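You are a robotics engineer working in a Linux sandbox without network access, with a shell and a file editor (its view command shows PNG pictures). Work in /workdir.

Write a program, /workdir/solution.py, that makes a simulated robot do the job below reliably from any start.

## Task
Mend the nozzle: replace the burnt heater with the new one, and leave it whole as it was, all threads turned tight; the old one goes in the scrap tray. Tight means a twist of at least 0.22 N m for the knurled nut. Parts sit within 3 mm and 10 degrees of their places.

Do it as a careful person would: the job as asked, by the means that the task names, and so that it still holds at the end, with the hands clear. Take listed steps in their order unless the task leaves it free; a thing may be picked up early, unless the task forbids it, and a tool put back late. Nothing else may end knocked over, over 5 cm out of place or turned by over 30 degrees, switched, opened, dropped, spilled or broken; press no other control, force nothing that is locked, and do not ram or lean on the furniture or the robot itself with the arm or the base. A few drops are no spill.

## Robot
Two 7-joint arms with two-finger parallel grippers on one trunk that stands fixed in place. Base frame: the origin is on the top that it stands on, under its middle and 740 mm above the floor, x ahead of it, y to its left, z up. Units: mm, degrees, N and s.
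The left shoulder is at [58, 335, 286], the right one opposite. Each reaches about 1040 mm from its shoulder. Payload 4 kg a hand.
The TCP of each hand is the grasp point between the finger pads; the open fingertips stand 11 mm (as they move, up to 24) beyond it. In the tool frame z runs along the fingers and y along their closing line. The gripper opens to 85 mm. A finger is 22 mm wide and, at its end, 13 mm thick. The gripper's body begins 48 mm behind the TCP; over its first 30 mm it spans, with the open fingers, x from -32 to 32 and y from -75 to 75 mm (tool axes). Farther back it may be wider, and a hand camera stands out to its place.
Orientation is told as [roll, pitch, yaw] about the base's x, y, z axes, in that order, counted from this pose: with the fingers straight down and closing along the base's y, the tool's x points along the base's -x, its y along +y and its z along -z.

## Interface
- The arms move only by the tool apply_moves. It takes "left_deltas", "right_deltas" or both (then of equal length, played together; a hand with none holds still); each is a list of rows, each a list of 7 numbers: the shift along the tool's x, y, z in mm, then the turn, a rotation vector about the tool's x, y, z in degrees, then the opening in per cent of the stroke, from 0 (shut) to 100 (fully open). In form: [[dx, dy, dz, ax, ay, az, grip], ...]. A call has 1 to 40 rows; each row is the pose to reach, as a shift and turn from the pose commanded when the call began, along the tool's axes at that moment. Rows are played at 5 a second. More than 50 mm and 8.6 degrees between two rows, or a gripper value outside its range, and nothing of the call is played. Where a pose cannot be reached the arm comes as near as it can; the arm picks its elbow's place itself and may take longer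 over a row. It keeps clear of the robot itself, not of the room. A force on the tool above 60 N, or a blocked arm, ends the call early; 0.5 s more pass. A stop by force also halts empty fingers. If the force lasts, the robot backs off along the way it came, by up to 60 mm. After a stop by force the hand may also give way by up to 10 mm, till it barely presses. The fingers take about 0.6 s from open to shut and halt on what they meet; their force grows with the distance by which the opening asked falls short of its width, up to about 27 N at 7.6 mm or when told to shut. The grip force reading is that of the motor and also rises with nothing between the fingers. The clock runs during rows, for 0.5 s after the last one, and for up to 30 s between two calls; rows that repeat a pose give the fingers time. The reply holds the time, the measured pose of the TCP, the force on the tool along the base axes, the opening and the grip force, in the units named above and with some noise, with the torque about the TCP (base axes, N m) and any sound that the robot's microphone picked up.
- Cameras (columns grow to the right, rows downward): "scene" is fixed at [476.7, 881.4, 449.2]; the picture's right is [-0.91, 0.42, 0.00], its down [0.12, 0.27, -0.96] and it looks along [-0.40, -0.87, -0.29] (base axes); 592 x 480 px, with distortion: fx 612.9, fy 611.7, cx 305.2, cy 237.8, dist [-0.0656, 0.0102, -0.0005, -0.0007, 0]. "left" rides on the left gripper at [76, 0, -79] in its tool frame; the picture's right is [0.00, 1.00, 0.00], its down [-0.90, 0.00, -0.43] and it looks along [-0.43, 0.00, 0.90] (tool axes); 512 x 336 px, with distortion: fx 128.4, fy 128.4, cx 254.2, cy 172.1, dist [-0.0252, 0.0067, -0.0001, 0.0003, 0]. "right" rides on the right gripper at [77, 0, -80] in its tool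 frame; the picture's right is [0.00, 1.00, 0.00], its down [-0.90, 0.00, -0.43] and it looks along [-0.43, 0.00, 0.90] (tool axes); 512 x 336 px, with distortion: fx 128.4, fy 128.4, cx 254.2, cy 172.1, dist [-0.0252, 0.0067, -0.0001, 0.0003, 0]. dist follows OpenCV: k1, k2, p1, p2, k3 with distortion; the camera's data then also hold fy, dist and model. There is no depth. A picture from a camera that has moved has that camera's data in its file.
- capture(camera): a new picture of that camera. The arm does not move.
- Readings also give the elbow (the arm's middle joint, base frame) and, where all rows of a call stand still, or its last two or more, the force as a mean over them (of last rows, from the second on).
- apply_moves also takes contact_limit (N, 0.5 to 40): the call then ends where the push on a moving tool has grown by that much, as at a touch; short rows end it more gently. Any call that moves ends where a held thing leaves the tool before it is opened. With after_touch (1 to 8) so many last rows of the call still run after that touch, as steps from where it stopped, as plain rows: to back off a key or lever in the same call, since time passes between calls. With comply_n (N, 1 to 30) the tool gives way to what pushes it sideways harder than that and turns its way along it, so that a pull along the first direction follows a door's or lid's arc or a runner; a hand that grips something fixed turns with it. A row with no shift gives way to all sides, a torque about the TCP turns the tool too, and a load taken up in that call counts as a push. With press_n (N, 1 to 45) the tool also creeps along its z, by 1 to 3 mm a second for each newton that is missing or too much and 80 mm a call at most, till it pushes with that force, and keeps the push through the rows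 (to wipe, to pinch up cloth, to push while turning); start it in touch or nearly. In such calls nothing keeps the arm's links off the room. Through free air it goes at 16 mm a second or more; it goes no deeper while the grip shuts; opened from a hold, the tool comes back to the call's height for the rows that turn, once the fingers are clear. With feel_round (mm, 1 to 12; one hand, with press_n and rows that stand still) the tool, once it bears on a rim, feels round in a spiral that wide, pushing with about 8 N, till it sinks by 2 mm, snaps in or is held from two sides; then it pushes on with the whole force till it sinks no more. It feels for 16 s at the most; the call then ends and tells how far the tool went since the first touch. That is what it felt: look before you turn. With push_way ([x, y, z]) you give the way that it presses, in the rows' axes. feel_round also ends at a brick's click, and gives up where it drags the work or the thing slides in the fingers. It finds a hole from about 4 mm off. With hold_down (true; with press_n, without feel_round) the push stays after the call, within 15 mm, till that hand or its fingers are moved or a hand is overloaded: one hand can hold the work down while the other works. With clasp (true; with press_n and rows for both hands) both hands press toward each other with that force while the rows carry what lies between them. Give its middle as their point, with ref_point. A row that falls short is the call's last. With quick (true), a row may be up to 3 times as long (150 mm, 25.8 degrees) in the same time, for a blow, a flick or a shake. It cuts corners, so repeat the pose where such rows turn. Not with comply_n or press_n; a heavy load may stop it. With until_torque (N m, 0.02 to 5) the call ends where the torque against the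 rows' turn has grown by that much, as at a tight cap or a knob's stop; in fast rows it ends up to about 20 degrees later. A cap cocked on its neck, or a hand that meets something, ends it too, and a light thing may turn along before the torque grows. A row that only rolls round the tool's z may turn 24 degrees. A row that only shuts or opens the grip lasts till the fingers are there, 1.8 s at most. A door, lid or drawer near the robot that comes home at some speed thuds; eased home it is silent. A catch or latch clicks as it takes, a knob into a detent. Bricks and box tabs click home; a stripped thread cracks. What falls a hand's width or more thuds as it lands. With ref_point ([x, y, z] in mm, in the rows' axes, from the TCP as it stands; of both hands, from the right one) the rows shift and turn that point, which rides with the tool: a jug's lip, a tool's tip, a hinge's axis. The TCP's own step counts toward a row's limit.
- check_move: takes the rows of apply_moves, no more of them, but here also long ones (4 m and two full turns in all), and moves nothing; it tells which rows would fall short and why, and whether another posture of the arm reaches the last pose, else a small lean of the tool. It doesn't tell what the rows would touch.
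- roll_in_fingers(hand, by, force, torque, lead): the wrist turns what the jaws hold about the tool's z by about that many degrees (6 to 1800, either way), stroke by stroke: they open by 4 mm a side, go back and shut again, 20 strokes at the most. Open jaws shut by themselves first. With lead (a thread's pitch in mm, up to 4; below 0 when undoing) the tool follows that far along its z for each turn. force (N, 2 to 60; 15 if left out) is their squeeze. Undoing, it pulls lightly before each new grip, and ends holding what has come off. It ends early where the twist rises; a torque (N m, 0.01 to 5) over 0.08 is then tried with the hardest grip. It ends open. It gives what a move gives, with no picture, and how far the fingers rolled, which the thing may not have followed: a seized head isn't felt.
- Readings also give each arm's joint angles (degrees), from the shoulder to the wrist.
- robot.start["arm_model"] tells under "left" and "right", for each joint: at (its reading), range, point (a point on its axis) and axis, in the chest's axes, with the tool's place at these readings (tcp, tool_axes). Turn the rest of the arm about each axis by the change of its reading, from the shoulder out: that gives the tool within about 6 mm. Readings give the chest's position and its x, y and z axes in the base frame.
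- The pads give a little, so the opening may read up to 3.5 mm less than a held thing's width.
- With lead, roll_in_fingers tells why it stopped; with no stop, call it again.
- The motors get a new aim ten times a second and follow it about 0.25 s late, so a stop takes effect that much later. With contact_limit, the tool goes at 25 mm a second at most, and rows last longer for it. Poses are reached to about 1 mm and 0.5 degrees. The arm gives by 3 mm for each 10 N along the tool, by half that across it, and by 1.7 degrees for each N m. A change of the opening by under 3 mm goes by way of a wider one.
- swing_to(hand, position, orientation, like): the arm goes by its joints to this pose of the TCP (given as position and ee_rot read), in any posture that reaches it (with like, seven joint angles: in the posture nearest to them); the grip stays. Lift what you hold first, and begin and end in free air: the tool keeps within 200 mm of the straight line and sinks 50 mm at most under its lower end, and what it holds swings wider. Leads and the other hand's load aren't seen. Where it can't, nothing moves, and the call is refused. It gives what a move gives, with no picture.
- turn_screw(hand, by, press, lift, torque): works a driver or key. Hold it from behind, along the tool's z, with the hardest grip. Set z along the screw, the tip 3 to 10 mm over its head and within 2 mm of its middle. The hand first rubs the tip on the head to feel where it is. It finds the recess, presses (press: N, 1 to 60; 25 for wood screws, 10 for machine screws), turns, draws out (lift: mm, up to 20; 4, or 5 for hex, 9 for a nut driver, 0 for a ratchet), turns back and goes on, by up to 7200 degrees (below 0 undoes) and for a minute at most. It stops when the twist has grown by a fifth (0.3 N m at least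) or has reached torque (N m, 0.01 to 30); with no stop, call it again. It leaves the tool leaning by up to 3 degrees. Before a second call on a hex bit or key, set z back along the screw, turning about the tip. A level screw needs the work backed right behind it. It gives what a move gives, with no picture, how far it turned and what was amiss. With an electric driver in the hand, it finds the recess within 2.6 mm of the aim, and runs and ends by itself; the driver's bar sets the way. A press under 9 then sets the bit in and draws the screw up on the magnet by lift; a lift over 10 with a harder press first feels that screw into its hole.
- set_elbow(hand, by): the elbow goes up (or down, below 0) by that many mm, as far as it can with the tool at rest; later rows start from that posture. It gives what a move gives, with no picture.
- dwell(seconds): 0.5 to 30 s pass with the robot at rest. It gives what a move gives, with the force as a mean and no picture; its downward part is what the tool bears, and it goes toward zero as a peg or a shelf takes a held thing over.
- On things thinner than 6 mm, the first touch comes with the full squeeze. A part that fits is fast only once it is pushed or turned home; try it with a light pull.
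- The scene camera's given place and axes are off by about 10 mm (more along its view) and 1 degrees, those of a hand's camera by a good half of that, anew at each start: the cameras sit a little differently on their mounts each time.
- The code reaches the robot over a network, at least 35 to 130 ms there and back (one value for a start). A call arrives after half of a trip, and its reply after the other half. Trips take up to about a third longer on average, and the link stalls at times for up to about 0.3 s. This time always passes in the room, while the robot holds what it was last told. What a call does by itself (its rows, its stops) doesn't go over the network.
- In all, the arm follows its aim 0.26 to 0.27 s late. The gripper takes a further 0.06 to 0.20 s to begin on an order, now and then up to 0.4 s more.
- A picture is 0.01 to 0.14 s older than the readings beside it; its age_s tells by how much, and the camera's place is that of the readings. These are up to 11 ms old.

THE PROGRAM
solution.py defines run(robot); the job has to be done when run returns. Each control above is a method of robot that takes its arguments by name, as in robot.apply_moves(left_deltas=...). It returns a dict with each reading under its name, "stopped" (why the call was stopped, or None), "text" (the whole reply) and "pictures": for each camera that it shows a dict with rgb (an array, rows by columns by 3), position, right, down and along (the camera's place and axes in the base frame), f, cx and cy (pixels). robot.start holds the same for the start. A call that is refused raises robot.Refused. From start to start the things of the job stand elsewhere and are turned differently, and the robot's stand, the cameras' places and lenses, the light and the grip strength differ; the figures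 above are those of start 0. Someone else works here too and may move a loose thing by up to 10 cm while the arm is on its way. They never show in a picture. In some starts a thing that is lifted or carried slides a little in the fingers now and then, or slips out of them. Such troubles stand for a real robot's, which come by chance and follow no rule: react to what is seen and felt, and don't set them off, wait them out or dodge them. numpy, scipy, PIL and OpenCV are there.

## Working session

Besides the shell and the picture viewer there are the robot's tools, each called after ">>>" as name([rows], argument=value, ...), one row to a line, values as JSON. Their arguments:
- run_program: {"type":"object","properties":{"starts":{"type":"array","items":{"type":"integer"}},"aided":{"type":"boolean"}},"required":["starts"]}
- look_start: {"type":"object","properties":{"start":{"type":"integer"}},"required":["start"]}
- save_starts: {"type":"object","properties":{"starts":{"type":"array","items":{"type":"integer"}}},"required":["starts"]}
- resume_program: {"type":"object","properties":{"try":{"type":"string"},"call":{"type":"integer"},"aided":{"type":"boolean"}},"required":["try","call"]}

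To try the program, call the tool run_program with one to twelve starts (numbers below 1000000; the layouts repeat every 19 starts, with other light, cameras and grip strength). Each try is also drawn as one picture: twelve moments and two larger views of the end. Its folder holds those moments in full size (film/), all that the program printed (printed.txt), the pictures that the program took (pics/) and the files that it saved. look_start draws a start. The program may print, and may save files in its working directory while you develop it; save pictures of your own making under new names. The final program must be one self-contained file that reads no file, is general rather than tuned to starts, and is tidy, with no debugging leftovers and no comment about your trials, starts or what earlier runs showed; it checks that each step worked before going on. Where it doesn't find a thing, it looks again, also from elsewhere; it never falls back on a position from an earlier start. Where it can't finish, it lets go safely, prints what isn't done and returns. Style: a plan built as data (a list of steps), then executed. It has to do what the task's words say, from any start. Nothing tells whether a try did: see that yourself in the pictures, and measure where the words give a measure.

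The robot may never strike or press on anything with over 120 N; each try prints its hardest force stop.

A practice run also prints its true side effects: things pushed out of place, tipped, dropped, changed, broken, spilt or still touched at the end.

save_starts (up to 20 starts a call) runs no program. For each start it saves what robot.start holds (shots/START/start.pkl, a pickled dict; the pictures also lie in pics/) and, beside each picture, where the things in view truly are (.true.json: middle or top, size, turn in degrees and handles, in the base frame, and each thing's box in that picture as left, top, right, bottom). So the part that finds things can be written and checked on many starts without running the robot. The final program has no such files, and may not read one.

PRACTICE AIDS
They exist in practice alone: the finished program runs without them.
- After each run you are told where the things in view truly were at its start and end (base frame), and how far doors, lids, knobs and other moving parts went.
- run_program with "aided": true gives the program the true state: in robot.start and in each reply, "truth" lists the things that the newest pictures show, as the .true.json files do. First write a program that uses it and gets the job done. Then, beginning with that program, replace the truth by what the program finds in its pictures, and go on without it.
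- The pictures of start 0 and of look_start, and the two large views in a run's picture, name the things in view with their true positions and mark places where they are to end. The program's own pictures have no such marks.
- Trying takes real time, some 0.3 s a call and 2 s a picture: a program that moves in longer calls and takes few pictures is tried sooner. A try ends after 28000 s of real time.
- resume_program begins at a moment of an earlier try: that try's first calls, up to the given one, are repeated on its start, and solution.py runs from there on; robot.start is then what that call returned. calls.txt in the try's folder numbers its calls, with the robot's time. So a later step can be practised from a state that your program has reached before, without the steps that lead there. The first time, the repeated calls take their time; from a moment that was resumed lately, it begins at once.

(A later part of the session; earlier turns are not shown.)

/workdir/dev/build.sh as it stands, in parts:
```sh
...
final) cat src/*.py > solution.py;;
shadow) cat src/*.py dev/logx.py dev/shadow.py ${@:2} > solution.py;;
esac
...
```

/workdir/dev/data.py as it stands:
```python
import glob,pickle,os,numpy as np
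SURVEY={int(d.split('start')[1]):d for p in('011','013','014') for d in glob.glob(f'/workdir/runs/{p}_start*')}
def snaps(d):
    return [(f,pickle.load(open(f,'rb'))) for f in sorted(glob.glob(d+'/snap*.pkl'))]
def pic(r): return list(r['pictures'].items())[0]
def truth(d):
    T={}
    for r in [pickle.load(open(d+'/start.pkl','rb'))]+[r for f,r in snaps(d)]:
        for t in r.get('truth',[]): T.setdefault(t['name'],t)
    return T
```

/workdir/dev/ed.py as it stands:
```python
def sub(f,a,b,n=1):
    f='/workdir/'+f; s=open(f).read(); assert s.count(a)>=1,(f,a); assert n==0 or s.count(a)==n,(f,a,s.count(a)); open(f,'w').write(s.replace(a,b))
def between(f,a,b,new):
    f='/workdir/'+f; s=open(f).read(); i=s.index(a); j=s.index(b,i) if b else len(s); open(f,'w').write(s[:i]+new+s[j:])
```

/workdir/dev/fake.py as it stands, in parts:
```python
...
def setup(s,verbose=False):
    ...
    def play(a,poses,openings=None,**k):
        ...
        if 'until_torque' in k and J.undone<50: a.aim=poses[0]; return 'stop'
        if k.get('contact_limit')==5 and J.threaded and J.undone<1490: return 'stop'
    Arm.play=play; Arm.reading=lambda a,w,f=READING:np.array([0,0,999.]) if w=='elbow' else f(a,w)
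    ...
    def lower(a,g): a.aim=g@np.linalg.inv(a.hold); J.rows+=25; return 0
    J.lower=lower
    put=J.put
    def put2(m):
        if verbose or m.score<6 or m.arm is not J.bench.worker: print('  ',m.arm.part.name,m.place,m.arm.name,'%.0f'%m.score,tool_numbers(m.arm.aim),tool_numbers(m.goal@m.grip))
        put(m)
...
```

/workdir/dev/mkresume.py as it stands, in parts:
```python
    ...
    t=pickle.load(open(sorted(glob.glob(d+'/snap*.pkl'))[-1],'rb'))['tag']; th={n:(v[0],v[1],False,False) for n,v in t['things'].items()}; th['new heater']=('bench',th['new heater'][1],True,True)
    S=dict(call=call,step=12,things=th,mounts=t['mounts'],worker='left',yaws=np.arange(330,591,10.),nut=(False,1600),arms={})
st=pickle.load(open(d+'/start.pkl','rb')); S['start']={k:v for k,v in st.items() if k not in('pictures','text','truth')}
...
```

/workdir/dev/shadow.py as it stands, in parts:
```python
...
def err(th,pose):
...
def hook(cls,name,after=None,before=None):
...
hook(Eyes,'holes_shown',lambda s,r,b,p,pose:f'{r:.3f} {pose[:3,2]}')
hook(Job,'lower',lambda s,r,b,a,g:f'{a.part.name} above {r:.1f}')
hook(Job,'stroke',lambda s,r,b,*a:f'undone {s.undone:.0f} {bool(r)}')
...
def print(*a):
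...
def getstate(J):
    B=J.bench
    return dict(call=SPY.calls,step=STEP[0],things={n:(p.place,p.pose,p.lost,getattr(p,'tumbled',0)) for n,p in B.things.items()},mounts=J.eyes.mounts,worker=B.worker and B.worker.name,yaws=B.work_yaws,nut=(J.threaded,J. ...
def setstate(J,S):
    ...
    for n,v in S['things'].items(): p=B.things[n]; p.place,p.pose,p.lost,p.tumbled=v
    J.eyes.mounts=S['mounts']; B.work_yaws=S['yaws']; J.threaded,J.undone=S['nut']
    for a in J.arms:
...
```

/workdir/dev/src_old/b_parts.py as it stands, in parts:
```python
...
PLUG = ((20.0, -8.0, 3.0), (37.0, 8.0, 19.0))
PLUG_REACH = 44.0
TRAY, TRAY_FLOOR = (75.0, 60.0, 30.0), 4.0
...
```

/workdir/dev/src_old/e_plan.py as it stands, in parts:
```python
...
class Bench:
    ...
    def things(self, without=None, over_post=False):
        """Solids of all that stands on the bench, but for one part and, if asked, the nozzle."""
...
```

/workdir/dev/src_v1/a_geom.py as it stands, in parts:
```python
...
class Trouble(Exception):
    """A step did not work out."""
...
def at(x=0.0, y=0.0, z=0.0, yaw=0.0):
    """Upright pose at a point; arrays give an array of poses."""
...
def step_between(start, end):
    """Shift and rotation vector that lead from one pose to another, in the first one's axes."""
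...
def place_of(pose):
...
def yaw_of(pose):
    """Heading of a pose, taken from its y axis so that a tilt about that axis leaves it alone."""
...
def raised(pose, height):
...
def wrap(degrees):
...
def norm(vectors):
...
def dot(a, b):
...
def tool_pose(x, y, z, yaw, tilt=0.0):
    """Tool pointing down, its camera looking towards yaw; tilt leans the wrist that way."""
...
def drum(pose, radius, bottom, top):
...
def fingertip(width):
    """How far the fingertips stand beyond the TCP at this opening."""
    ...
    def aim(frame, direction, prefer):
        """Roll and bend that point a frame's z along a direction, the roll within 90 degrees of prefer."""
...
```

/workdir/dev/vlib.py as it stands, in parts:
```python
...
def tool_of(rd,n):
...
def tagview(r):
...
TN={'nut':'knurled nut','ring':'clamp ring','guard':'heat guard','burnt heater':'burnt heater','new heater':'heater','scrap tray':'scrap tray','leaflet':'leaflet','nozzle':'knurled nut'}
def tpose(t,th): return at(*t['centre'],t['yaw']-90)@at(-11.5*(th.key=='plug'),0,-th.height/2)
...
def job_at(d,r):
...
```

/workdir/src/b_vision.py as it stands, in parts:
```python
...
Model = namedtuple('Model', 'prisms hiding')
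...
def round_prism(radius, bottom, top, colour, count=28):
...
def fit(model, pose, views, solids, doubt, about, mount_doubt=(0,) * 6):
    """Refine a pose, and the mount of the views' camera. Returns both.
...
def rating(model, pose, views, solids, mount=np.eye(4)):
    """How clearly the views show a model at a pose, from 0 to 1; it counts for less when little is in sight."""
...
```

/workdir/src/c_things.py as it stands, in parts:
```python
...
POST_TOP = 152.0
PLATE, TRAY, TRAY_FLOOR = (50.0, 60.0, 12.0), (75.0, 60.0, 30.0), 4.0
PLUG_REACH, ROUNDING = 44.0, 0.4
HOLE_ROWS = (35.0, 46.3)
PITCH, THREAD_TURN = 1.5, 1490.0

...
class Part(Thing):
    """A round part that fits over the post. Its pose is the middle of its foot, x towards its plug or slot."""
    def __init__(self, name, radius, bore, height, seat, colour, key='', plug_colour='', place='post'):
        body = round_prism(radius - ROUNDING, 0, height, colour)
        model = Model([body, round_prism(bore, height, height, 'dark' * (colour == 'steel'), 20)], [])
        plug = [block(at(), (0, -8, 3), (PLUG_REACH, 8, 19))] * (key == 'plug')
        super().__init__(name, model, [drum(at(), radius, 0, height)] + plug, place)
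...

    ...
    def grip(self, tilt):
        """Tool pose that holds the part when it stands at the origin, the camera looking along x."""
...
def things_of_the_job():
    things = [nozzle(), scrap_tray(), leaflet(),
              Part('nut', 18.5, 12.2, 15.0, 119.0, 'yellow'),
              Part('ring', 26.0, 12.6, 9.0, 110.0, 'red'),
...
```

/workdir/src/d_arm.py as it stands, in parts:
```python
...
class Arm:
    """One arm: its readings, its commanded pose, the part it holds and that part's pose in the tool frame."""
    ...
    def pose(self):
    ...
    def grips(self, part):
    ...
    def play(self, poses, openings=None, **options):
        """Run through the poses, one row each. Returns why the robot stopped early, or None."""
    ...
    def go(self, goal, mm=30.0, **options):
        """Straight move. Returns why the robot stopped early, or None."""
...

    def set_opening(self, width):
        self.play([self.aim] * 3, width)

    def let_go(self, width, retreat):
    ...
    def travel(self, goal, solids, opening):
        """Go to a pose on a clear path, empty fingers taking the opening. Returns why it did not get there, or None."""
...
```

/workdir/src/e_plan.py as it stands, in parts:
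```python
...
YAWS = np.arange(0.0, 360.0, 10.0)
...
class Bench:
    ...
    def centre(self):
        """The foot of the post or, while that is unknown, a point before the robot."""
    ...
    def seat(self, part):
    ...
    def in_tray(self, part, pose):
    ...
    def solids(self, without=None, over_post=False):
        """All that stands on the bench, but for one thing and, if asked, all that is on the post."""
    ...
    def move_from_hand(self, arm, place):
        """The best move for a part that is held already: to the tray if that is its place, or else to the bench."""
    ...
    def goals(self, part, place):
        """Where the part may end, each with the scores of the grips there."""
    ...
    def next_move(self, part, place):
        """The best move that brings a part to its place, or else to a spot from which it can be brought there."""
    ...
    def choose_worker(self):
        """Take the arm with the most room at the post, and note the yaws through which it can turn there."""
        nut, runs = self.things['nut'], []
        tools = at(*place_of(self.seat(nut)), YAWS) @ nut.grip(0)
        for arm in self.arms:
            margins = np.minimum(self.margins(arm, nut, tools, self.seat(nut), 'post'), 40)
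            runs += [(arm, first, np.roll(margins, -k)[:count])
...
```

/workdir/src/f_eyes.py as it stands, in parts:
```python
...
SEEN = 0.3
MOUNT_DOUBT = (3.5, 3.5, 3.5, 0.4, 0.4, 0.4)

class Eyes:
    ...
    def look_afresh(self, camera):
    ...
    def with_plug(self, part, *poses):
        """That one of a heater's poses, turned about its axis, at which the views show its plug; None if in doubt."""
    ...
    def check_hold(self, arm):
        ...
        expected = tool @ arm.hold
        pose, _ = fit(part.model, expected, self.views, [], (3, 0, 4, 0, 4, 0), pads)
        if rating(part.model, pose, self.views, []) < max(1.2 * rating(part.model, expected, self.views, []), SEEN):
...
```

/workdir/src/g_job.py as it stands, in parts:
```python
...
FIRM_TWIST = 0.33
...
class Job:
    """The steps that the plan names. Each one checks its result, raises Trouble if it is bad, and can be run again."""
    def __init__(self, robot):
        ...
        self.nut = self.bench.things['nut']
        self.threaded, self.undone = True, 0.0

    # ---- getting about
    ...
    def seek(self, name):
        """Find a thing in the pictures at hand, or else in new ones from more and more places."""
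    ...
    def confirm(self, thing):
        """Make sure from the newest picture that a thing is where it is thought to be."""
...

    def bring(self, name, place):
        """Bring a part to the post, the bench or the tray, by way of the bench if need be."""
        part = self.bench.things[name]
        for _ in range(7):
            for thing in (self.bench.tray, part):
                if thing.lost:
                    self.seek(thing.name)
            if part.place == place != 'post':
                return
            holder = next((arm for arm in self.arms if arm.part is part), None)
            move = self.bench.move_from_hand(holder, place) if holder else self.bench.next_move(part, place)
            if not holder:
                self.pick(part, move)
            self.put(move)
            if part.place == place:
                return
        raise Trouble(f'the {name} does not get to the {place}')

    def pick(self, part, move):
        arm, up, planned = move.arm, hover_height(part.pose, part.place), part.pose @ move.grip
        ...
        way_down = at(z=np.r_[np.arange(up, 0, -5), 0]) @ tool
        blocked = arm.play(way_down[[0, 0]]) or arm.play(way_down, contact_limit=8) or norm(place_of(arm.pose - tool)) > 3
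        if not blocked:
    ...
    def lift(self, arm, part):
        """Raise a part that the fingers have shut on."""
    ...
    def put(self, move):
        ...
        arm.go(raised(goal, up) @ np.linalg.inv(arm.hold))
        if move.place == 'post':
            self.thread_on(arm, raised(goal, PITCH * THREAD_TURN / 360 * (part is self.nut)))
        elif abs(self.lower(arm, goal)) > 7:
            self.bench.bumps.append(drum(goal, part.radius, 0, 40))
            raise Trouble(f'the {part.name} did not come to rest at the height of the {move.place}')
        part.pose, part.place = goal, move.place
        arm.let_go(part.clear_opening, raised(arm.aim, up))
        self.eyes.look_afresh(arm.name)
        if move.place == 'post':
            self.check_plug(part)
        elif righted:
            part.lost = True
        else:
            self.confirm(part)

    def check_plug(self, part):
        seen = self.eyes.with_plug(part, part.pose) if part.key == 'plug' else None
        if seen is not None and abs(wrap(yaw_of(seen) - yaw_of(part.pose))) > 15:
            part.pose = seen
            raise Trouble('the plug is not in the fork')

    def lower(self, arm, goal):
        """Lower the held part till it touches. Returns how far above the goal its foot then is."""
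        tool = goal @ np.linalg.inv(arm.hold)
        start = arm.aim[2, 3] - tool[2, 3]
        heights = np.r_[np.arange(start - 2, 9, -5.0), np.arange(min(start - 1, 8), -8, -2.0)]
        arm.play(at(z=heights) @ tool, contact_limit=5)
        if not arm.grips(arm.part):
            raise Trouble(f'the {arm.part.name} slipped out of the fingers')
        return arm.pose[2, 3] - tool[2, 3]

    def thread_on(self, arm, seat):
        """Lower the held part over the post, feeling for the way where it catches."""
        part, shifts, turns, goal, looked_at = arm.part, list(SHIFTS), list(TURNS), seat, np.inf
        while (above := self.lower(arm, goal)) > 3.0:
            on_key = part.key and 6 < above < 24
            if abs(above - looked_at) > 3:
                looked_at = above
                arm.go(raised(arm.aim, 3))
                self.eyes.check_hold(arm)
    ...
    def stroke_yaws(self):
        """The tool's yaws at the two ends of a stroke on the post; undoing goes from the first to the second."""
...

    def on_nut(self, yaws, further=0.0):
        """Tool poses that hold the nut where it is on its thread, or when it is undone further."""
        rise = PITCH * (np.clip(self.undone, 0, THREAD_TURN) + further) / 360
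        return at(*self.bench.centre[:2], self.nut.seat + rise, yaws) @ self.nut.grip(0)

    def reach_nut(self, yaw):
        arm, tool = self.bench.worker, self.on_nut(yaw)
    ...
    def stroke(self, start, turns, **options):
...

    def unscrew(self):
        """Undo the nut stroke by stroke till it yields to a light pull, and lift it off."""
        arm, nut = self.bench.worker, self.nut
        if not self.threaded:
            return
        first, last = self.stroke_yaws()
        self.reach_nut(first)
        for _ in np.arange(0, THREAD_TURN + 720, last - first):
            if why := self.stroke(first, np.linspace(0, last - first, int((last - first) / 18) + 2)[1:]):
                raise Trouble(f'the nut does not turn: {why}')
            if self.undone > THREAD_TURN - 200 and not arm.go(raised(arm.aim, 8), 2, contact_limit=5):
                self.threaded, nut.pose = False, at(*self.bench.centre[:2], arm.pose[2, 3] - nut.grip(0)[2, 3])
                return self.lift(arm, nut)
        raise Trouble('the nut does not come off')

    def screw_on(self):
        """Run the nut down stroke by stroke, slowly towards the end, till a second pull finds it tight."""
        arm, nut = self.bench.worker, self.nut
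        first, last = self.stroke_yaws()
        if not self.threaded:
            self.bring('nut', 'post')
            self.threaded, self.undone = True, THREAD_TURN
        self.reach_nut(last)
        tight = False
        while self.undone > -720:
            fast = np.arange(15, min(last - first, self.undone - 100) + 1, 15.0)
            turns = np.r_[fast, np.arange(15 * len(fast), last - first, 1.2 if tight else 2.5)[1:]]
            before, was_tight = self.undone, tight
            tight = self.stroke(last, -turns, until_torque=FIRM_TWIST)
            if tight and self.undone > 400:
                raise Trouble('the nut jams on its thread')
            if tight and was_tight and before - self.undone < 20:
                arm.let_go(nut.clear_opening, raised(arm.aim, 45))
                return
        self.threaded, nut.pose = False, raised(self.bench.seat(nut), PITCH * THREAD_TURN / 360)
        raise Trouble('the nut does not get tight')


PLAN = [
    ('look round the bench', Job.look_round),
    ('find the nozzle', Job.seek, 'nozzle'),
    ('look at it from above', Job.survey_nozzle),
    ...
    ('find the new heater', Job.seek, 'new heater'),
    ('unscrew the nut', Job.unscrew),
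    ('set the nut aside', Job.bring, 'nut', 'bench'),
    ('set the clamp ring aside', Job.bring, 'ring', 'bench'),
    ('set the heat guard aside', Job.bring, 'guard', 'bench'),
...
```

```bash
cd /workdir && python - <<'E'
exec(open('/workdir/dev/ed.py').read())
f='src/c_things.py'
sub(f,"PLUG_REACH, ROUNDING = 44.0, 0.4","PLUG_REACH = 44.0")
sub(f,"""        body = round_prism(radius - ROUNDING, 0, height, colour)
        model = Model([body, round_prism(bore, height, height, 'dark' * (colour == 'steel'), 20)], [])
""","""        rim = height - 1.2  # the edges are rounded
        model = Model([round_prism(radius - 0.2, 0, rim, colour),
                       round_prism(bore, rim, rim, 'dark' * (colour == 'steel'), 20)], [])
""")
sub(f,"Part('nut', 18.5, 12.2,","Part('nut', 18.5, 12.6,")
sub('src/f_eyes.py',"MOUNT_DOUBT = (3.5, 3.5, 3.5, 0.4, 0.4, 0.4)","MOUNT_DOUBT = (4.5, 4.5, 4.5, 0.45, 0.45, 0.45)")
sub('src/g_job.py',"norm(place_of(arm.pose - tool)) > 3","norm(place_of(arm.pose - tool)) > 6")
E
cat > dev/holds.py <<'E'
exec(open('/workdir/dev/vlib.py').read())
T=things_of_the_job(); np.set_printoptions(precision=1); ERR=[]
for d in sys.argv[1:]:
  for f,r in snaps(d):
    c=pic(r)[0]
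    if c not in r['tag']['hold'] or 'check_hold' not in r['tag']['why']: continue
    n,hold=r['tag']['hold'][c]; p=T[n]; v=tagview(r); tool=tool_of(r['readings'],c); P=tpose(r['known'][TN[n]],p); ex=tool@hold
    if ex[2,2]<.8: continue
    pads=tool@at(z=fingertip(2*p.radius)-8); out=[]
    for doubt in ((3,0,4,0,4,0),(1.5,0,4,0,2,0)):
        Q,_=fit(p.model,ex,[v],[],doubt,pads); e=tool[:3,:3].T@place_of(Q-P); out+=[e[[0,2]],round(step_between(ex,Q@at(yaw=0))[3:5].dot([1,1]),1),round(rating(p.model,Q,[v],[])/rating(p.model,ex,[v],[]),2)]
    print(f[5:8],f[-13:-10],n[:5],'exp err',(tool[:3,:3].T@place_of(ex-P))[[0,2]],r['known'][TN[n]]['tilt'],'|',*out)
E
OMP_NUM_THREADS=1 python dev/holds.py runs/019_start1 runs/023_start0 runs/023_start2
```

```text
019 p01 nut exp err [-0.3  0.6] 0 | [0.3 0.5] 0.2 1.01 [0.3 0.6] 0.2 1.01
019 p01 ring exp err [-0.1  0.3] 0 | [ 0.5 -0.1] -0.1 1.01 [ 0.4 -0. ] -0.1 1.01
019 p01 guard exp err [ 0.1 -0.2] 0 | [ 0.2 -0.6] -0.3 1.0 [ 0.2 -0.6] -0.3 1.0
019 p02 burnt exp err [-0.3 -0. ] 0 | [-0.7 -0.1] -0.6 1.02 [-0.7 -0.1] -0.6 1.02
023 013 nut exp err [ 0.3 -7.5] 0 | [ 2.6 -2.6] 2.3 1.29 [ 1.9 -1.9] 1.3 1.3
023 015 ring exp err [-0.5 -0.3] 0 | [-1.4  1.5] -1.4 1.0 [-1.   1.1] -1.0 1.01
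023 017 guard exp err [-0.1  0.5] 0 | [-0.8  3.6] -1.4 1.03 [ 0.2 -0.4] 0.8 0.96
023 019 burnt exp err [-0.5  1. ] 0 | [-0.7  0.7] 0.1 1.02 [-0.5  0.4] 0.1 1.01
023 026 new h exp err [ 0.4 -0.7] 0 | [-0.9 -1.4] 1.8 1.07 [-0.8 -1.4] 1.6 1.06
023 027 new h exp err [0.4 0.3] 1 | [ 0.9 -0.9] -1.3 1.06 [ 0.8 -1. ] -1.2 1.06
023 028 new h exp err [0.8 0. ] 1 | [ 0.9 -0.9] -1.5 1.02 [ 0.9 -1.3] -0.4 1.02
023 031 guard exp err [ 0.  -0.1] 0 | [-0.6  1.7] -0.7 1.07 [-0.6  1.7] -0.6 1.07
023 032 guard exp err [-0.   0.4] 0 | [-0.6  2.2] -1.2 1.08 [-0.4  2. ] -1.0 1.08
023 035 ring exp err [0.7 0. ] 0 | [-0.8 -0.3] -1.5 1.05 [-0.1 -1.1] -0.8 1.05
023 038 nut exp err [0.2 0.6] 0 | [-0.   0.1] -0.7 1.01 [0.1 0.1] -0.5 1.01
023 039 nut exp err [0.  0.6] 1 | [ 0.2 -0.4] 0.1 1.0 [ 0.2 -0.5] 0.2 1.0
023 p01 nut exp err [-0.4  0.4] 0 | [ 0.5 -0.6] 0.4 0.99 [-0.1  0. ] 0.2 1.0
023 p01 ring exp err [ 0.4 -0.1] 0 | [-0.4  0. ] -1.3 1.02 [-0.2 -0.1] -0.9 1.02
023 p01 guard exp err [-0.   0.5] 0 | [-0.4  0.9] -0.2 1.03 [-0.4  0.9] -0.2 1.03
023 p01 burnt exp err [ 0.6 -0.5] 0 | [ 1.3 -2.7] -0.7 1.01 [ 0.8 -1.1] -0.2 1.0
023 021 new h exp err [-1.7  0.4] 0 | [-2.1 -4.6] 0.2 1.43 [-2.1 -4.7] 0.2 1.43
023 p02 new h exp err [ 1.1 -0.2] 0 | [ 1.2 -1.8] 0.2 1.04 [ 1.2 -1.8] 0.2 1.04
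023 p02 guard exp err [ 0.7 -0.4] 0 | [ 1.  -1.3] 0.0 1.01 [ 0.7 -1.2] 0.1 1.02
023 p03 ring exp err [0.7 0.2] 0 | [-0.4  0.7] -1.5 1.01 [-0.1  0.3] -0.9 1.01
023 p03 nut exp err [ 1.2 -1. ] 0 | [ 1.6 -2.6] 0.1 1.01 [ 1.8 -2.8] 0.2 1.01
```

```bash
cd /workdir && cat > dev/seat.py <<'E'
exec(open('/workdir/dev/vlib.py').read())
for d in sys.argv[1:]:
  for f,r in snaps(d):
    t=r['tag']
    if 'put' not in t['why'] or t['hold']: continue
    J=job_at(d,r); B=J.bench; on=[p for p in B.things.values() if isinstance(p,Part) and p.place=='post']
    if not on or B.things['burnt heater'].place=='post' or B.things['new heater'].place!='post': continue
    p=max(on,key=lambda p:p.seat+p.height); v=tagview(r); hs=np.arange(-6,30,1.); poses=at(z=hs)@p.pose; sol=B.solids(p)
    R=np.array([rating(p.model,P,[v],sol) for P in poses]); P=tpose(r['known'][TN[p.name]],p)
    print(f[5:20],p.name,'true',place_of(P-p.pose).round(1),'best',hs[R.argmax()],R.max().round(2),'at0',R[6].round(2),'max>4',R[11:].max().round(2))
E
OMP_NUM_THREADS=1 python dev/seat.py runs/023_start0 runs/023_start2
```

```text
023_start0/snap new heater true [0.2 0.5 0. ] best -5.0 0.49 at0 0.48 max>4 0.45
023_start0/snap guard true [0.7 2.1 0. ] best -5.0 0.3 at0 0.28 max>4 0.3
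023_start0/snap ring true [-0.3  1.1  0.5] best -1.0 0.62 at0 0.61 max>4 0.41
023_start0/snap nut true [-0.3  0.1  5.5] best 5.0 0.43 at0 0.35 max>4 0.43
023_start2/snap new heater true [ 0.1 -0.3  0. ] best -5.0 0.51 at0 0.46 max>4 0.41
023_start2/snap guard true [ 0.6 -0.5  0. ] best -5.0 0.4 at0 0.38 max>4 0.36
023_start2/snap ring true [-0.4  0.5  0.5] best 2.0 0.63 at0 0.61 max>4 0.55
023_start2/snap nut true [-0.4 -0.5  5.5] best 7.0 0.5 at0 0.33 max>4 0.5
```

```bash
cd /workdir && python - <<'E'
exec(open('/workdir/dev/ed.py').read())
f='src/c_things.py'
sub(f,"PITCH, THREAD_TURN = 1.5, 1490.0","PITCH, THREAD_TURN, NUT_HOME = 1.5, 1470.0, 119.0")
sub(f,"15.0, 119.0, 'yellow')","15.0, NUT_HOME + PITCH * THREAD_TURN / 360, 'yellow')")
sub('src/f_eyes.py',"(3, 0, 4, 0, 4, 0)","(1.5, 0, 5, 0, 2.5, 0)")
f='src/e_plan.py'
sub(f,"""        nut, runs = self.things['nut'], []
        tools = at(*place_of(self.seat(nut)), YAWS) @ nut.grip(0)
""","""        nut, home, runs = self.things['nut'], raised(self.post, NUT_HOME), []
        tools = at(*place_of(home), YAWS) @ nut.grip(0)
""")
sub(f,"tools, self.seat(nut), 'post'), 40)","tools, home, 'post'), 40)")
f='src/d_arm.py'
sub(f,"    def set_opening(",'''    def touch_down(self, goal):
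        """Go down to a pose, and a little beyond, till something touches. Returns how far above the pose that is."""
        start = self.aim[2, 3] - goal[2, 3]
        heights = np.r_[np.arange(start - 2, 9, -5.0), np.arange(min(start - 1, 8), -15, -2.0)]
        self.play(at(z=heights) @ goal, contact_limit=5)
        return self.pose[2, 3] - goal[2, 3]

    def set_opening(''')
f='src/g_job.py'
sub(f,"        self.threaded, self.undone = True, 0.0\n","        self.undone = 0.0\n")
between(f,"    def bring(","    def pick(",'''    def bring(self, name, place):
        """Bring a part to the post, the bench or the tray, by way of the bench if need be."""
        bench, part = self.bench, self.bench.things[name]
        for _ in range(8):
            for thing in (bench.tray, part):
                if thing.lost:
                    self.seek(thing.name)
            if part.place == 'tray' and not bench.in_tray(part, part.pose):
                part.place = 'bench'
            if part.place == place and (place != 'post' or self.sits_home(part)):
                return
            holder = next((arm for arm in self.arms if arm.part is part), None)
            move = bench.move_from_hand(holder, place) if holder else bench.next_move(part, place)
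            if not holder:
                self.pick(part, move)
            self.put(move)
        raise Trouble(f'the {name} does not get to the {place}')

''')
between(f,"        if move.place == 'post':\n            self.thread_on","    def thread_on(",'''        if move.place == 'post':
            self.thread_on(arm, goal)
        elif abs(self.lower(arm, goal)) > 12:
            self.bench.bumps.append(drum(goal, part.radius, 0, 40))
            raise Trouble(f'the {part.name} did not come to rest at the height of the {move.place}')
        part.pose, part.place, part.lost = goal, move.place, righted
        arm.let_go(part.clear_opening, raised(arm.aim, up))
        if move.place != 'post':
            self.eyes.look_afresh(arm.name)
            for thing in [part] * (not righted) + [self.bench.tray] * (move.place == 'tray'):
                self.confirm(thing)

    def lower(self, arm, goal):
        """Lower the held part till it touches. Returns how far above the goal its foot then is."""
        above = arm.touch_down(goal @ np.linalg.inv(arm.hold))
        if not arm.grips(arm.part):
            raise Trouble(f'the {arm.part.name} slipped out of the fingers')
        return above

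    def sits_home(self, part):
        """Feel with the fingertips whether a part is all the way down the post, and see whether its plug is in the fork."""
        arm, opening = self.bench.worker, 2 * part.radius - 4
        (seat, scores), = self.bench.goals(part, 'post')
        yaw = YAWS[np.argmax(scores.max((0, 1)) - np.abs(wrap(YAWS - yaw_of(arm.aim))) / 4)]
        on_rim = tool_pose(*place_of(raised(seat, part.height + fingertip(opening))), yaw)
        over_post = raised(on_rim, POST_TOP + 16 - part.seat - part.height)
        self.travel(arm, over_post, opening)
        above = arm.touch_down(on_rim)
        arm.let_go(part.clear_opening, over_post)
        self.eyes.look_afresh(arm.name)
        if above < -10:
            part.lost = True
            raise Trouble(f'the {part.name} is not on the post')
        part.pose = raised(seat, max(above, 0))
        seen = self.eyes.with_plug(part, part.pose) if part.key == 'plug' else None
        part.pose = part.pose if seen is None else seen
        return above < 3.5 and abs(wrap(yaw_of(part.pose) - yaw_of(seat))) < 15

''')
between(f,"    def on_nut(","    def reach_nut(",'''    def on_nut(self, yaws, further=0.0):
        """Tool poses that hold the nut where it is on its thread, or when it is undone further."""
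        rise = PITCH * (np.clip(self.undone, 0, THREAD_TURN) + further) / 360
        return at(*self.bench.centre[:2], NUT_HOME + rise, yaws) @ self.nut.grip(0)

''')
between(f,"    def unscrew(","\n\nPLAN = [",'''    def unscrew(self):
        """Undo the nut stroke by stroke till it yields to a light pull, and set it aside."""
        arm, nut = self.bench.worker, self.nut
        first, last = self.stroke_yaws()
        if nut.lost:
            self.seek('nut')
        if nut.place == 'post':
            self.reach_nut(first)
        while nut.place == 'post':
            why = self.stroke(first, np.linspace(0, last - first, int((last - first) / 18) + 2)[1:])
            if why or self.undone > THREAD_TURN + 1500:
                raise Trouble('the nut does not come off')
            if self.undone > THREAD_TURN - 100 and not arm.go(raised(arm.aim, 8), 2, contact_limit=5):
                nut.pose = at(*self.bench.centre[:2], arm.pose[2, 3] - nut.grip(0)[2, 3])
                self.lift(arm, nut)
        self.undone = THREAD_TURN
        self.bring('nut', 'bench')

    def screw_on(self):
        """Run the nut down stroke by stroke, slowly towards the end, till a second pull finds it tight."""
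        arm, nut = self.bench.worker, self.nut
        first, last = self.stroke_yaws()
        if self.undone >= THREAD_TURN:
            self.bring('nut', 'post')
        self.reach_nut(last)
        tight = False
        while self.undone > -720:
            fast = np.arange(15, min(last - first, self.undone - 100) + 1, 15.0)
            turns = np.r_[fast, np.arange(15 * len(fast), last - first, 1.2 if tight else 2.5)[1:]]
            before, was_tight = self.undone, tight
            tight = self.stroke(last, -turns, until_torque=FIRM_TWIST)
            if tight and was_tight and before - self.undone < 20:
                arm.let_go(nut.clear_opening, raised(arm.aim, 45))
                if self.undone < 400:
                    return
                self.unscrew()
                raise Trouble('the nut jammed on its thread')
        self.undone = THREAD_TURN
        raise Trouble('the nut does not get tight')
''')
sub(f,"""    ('unscrew the nut', Job.unscrew),
    ('set the nut aside', Job.bring, 'nut', 'bench'),
""","""    ('unscrew the nut and set it aside', Job.unscrew),
""")
f='dev/shadow.py'
sub(f,"nut=(J.threaded,J.undone)","nut=J.undone"); sub(f,"J.threaded,J.undone=S['nut']","J.undone=S['nut']")
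sub(f,"hook(Job,'lower'","hook(Job,'sits_home',lambda s,r,b,p:f'{r} {err(p,p.pose)}')\nhook(Job,'lower'")
sub('dev/mkresume.py',"step=12","step=11"); sub('dev/mkresume.py',"nut=(False,1600)","nut=1470.")
f='dev/fake.py'
sub(f,"if k.get('contact_limit')==5 and J.threaded and J.undone<1490: return 'stop'","if k.get('contact_limit')==5 and J.undone<1440: return 'stop'")
sub(f,"    J.lower=lower\n","    J.lower=lower\n    def td(a,g): a.aim=g; J.rows+=20; return 0\n    Arm.touch_down=td\n")
E
export OMP_NUM_THREADS=1; python dev/fake.py 2>&1 | cut -c1-150 | grep -v "^[0-9]"
```

```text
   new heater bench right -11 [  64. -503.  127.   70.  -30.] [ -15. -173.   57.  -40.  -30.]
   new heater post right 3 [114.  18. 129. -10.  -0.] [170. 250. 109.  34.  -0.]
   new heater post left 6 [  97. -226.  129. -150.   -0.] [ 120. -100.  109.   74.   -0.]
   new heater bench left -9 [ 142. -530.  125.   70.   45.] [ 247. -102.   55.  150.   45.]
```

```bash
cd /workdir && ls && wc -l src/*.py && cat dev/build.sh && nproc && free -g
```

```text
dev
pics
runs
shots
solution.py
src
start0
  210 src/a_geom.py
  203 src/b_vision.py
  115 src/c_things.py
  208 src/d_arm.py
  229 src/e_plan.py
  152 src/f_eyes.py
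  377 src/g_job.py
 1494 total
#!/bin/bash
# build.sh final|shadow [extra dev files]
cd /workdir
case $1 in
final) cat src/*.py > solution.py;;
shadow) cat src/*.py dev/logx.py dev/shadow.py ${@:2} > solution.py;;
esac
python -c "import ast;ast.parse(open('solution.py').read())"
2
               total        used        free      shared  buff/cache   available
Mem:               3           0           3           0           0           3
Swap:              0           0           0
```

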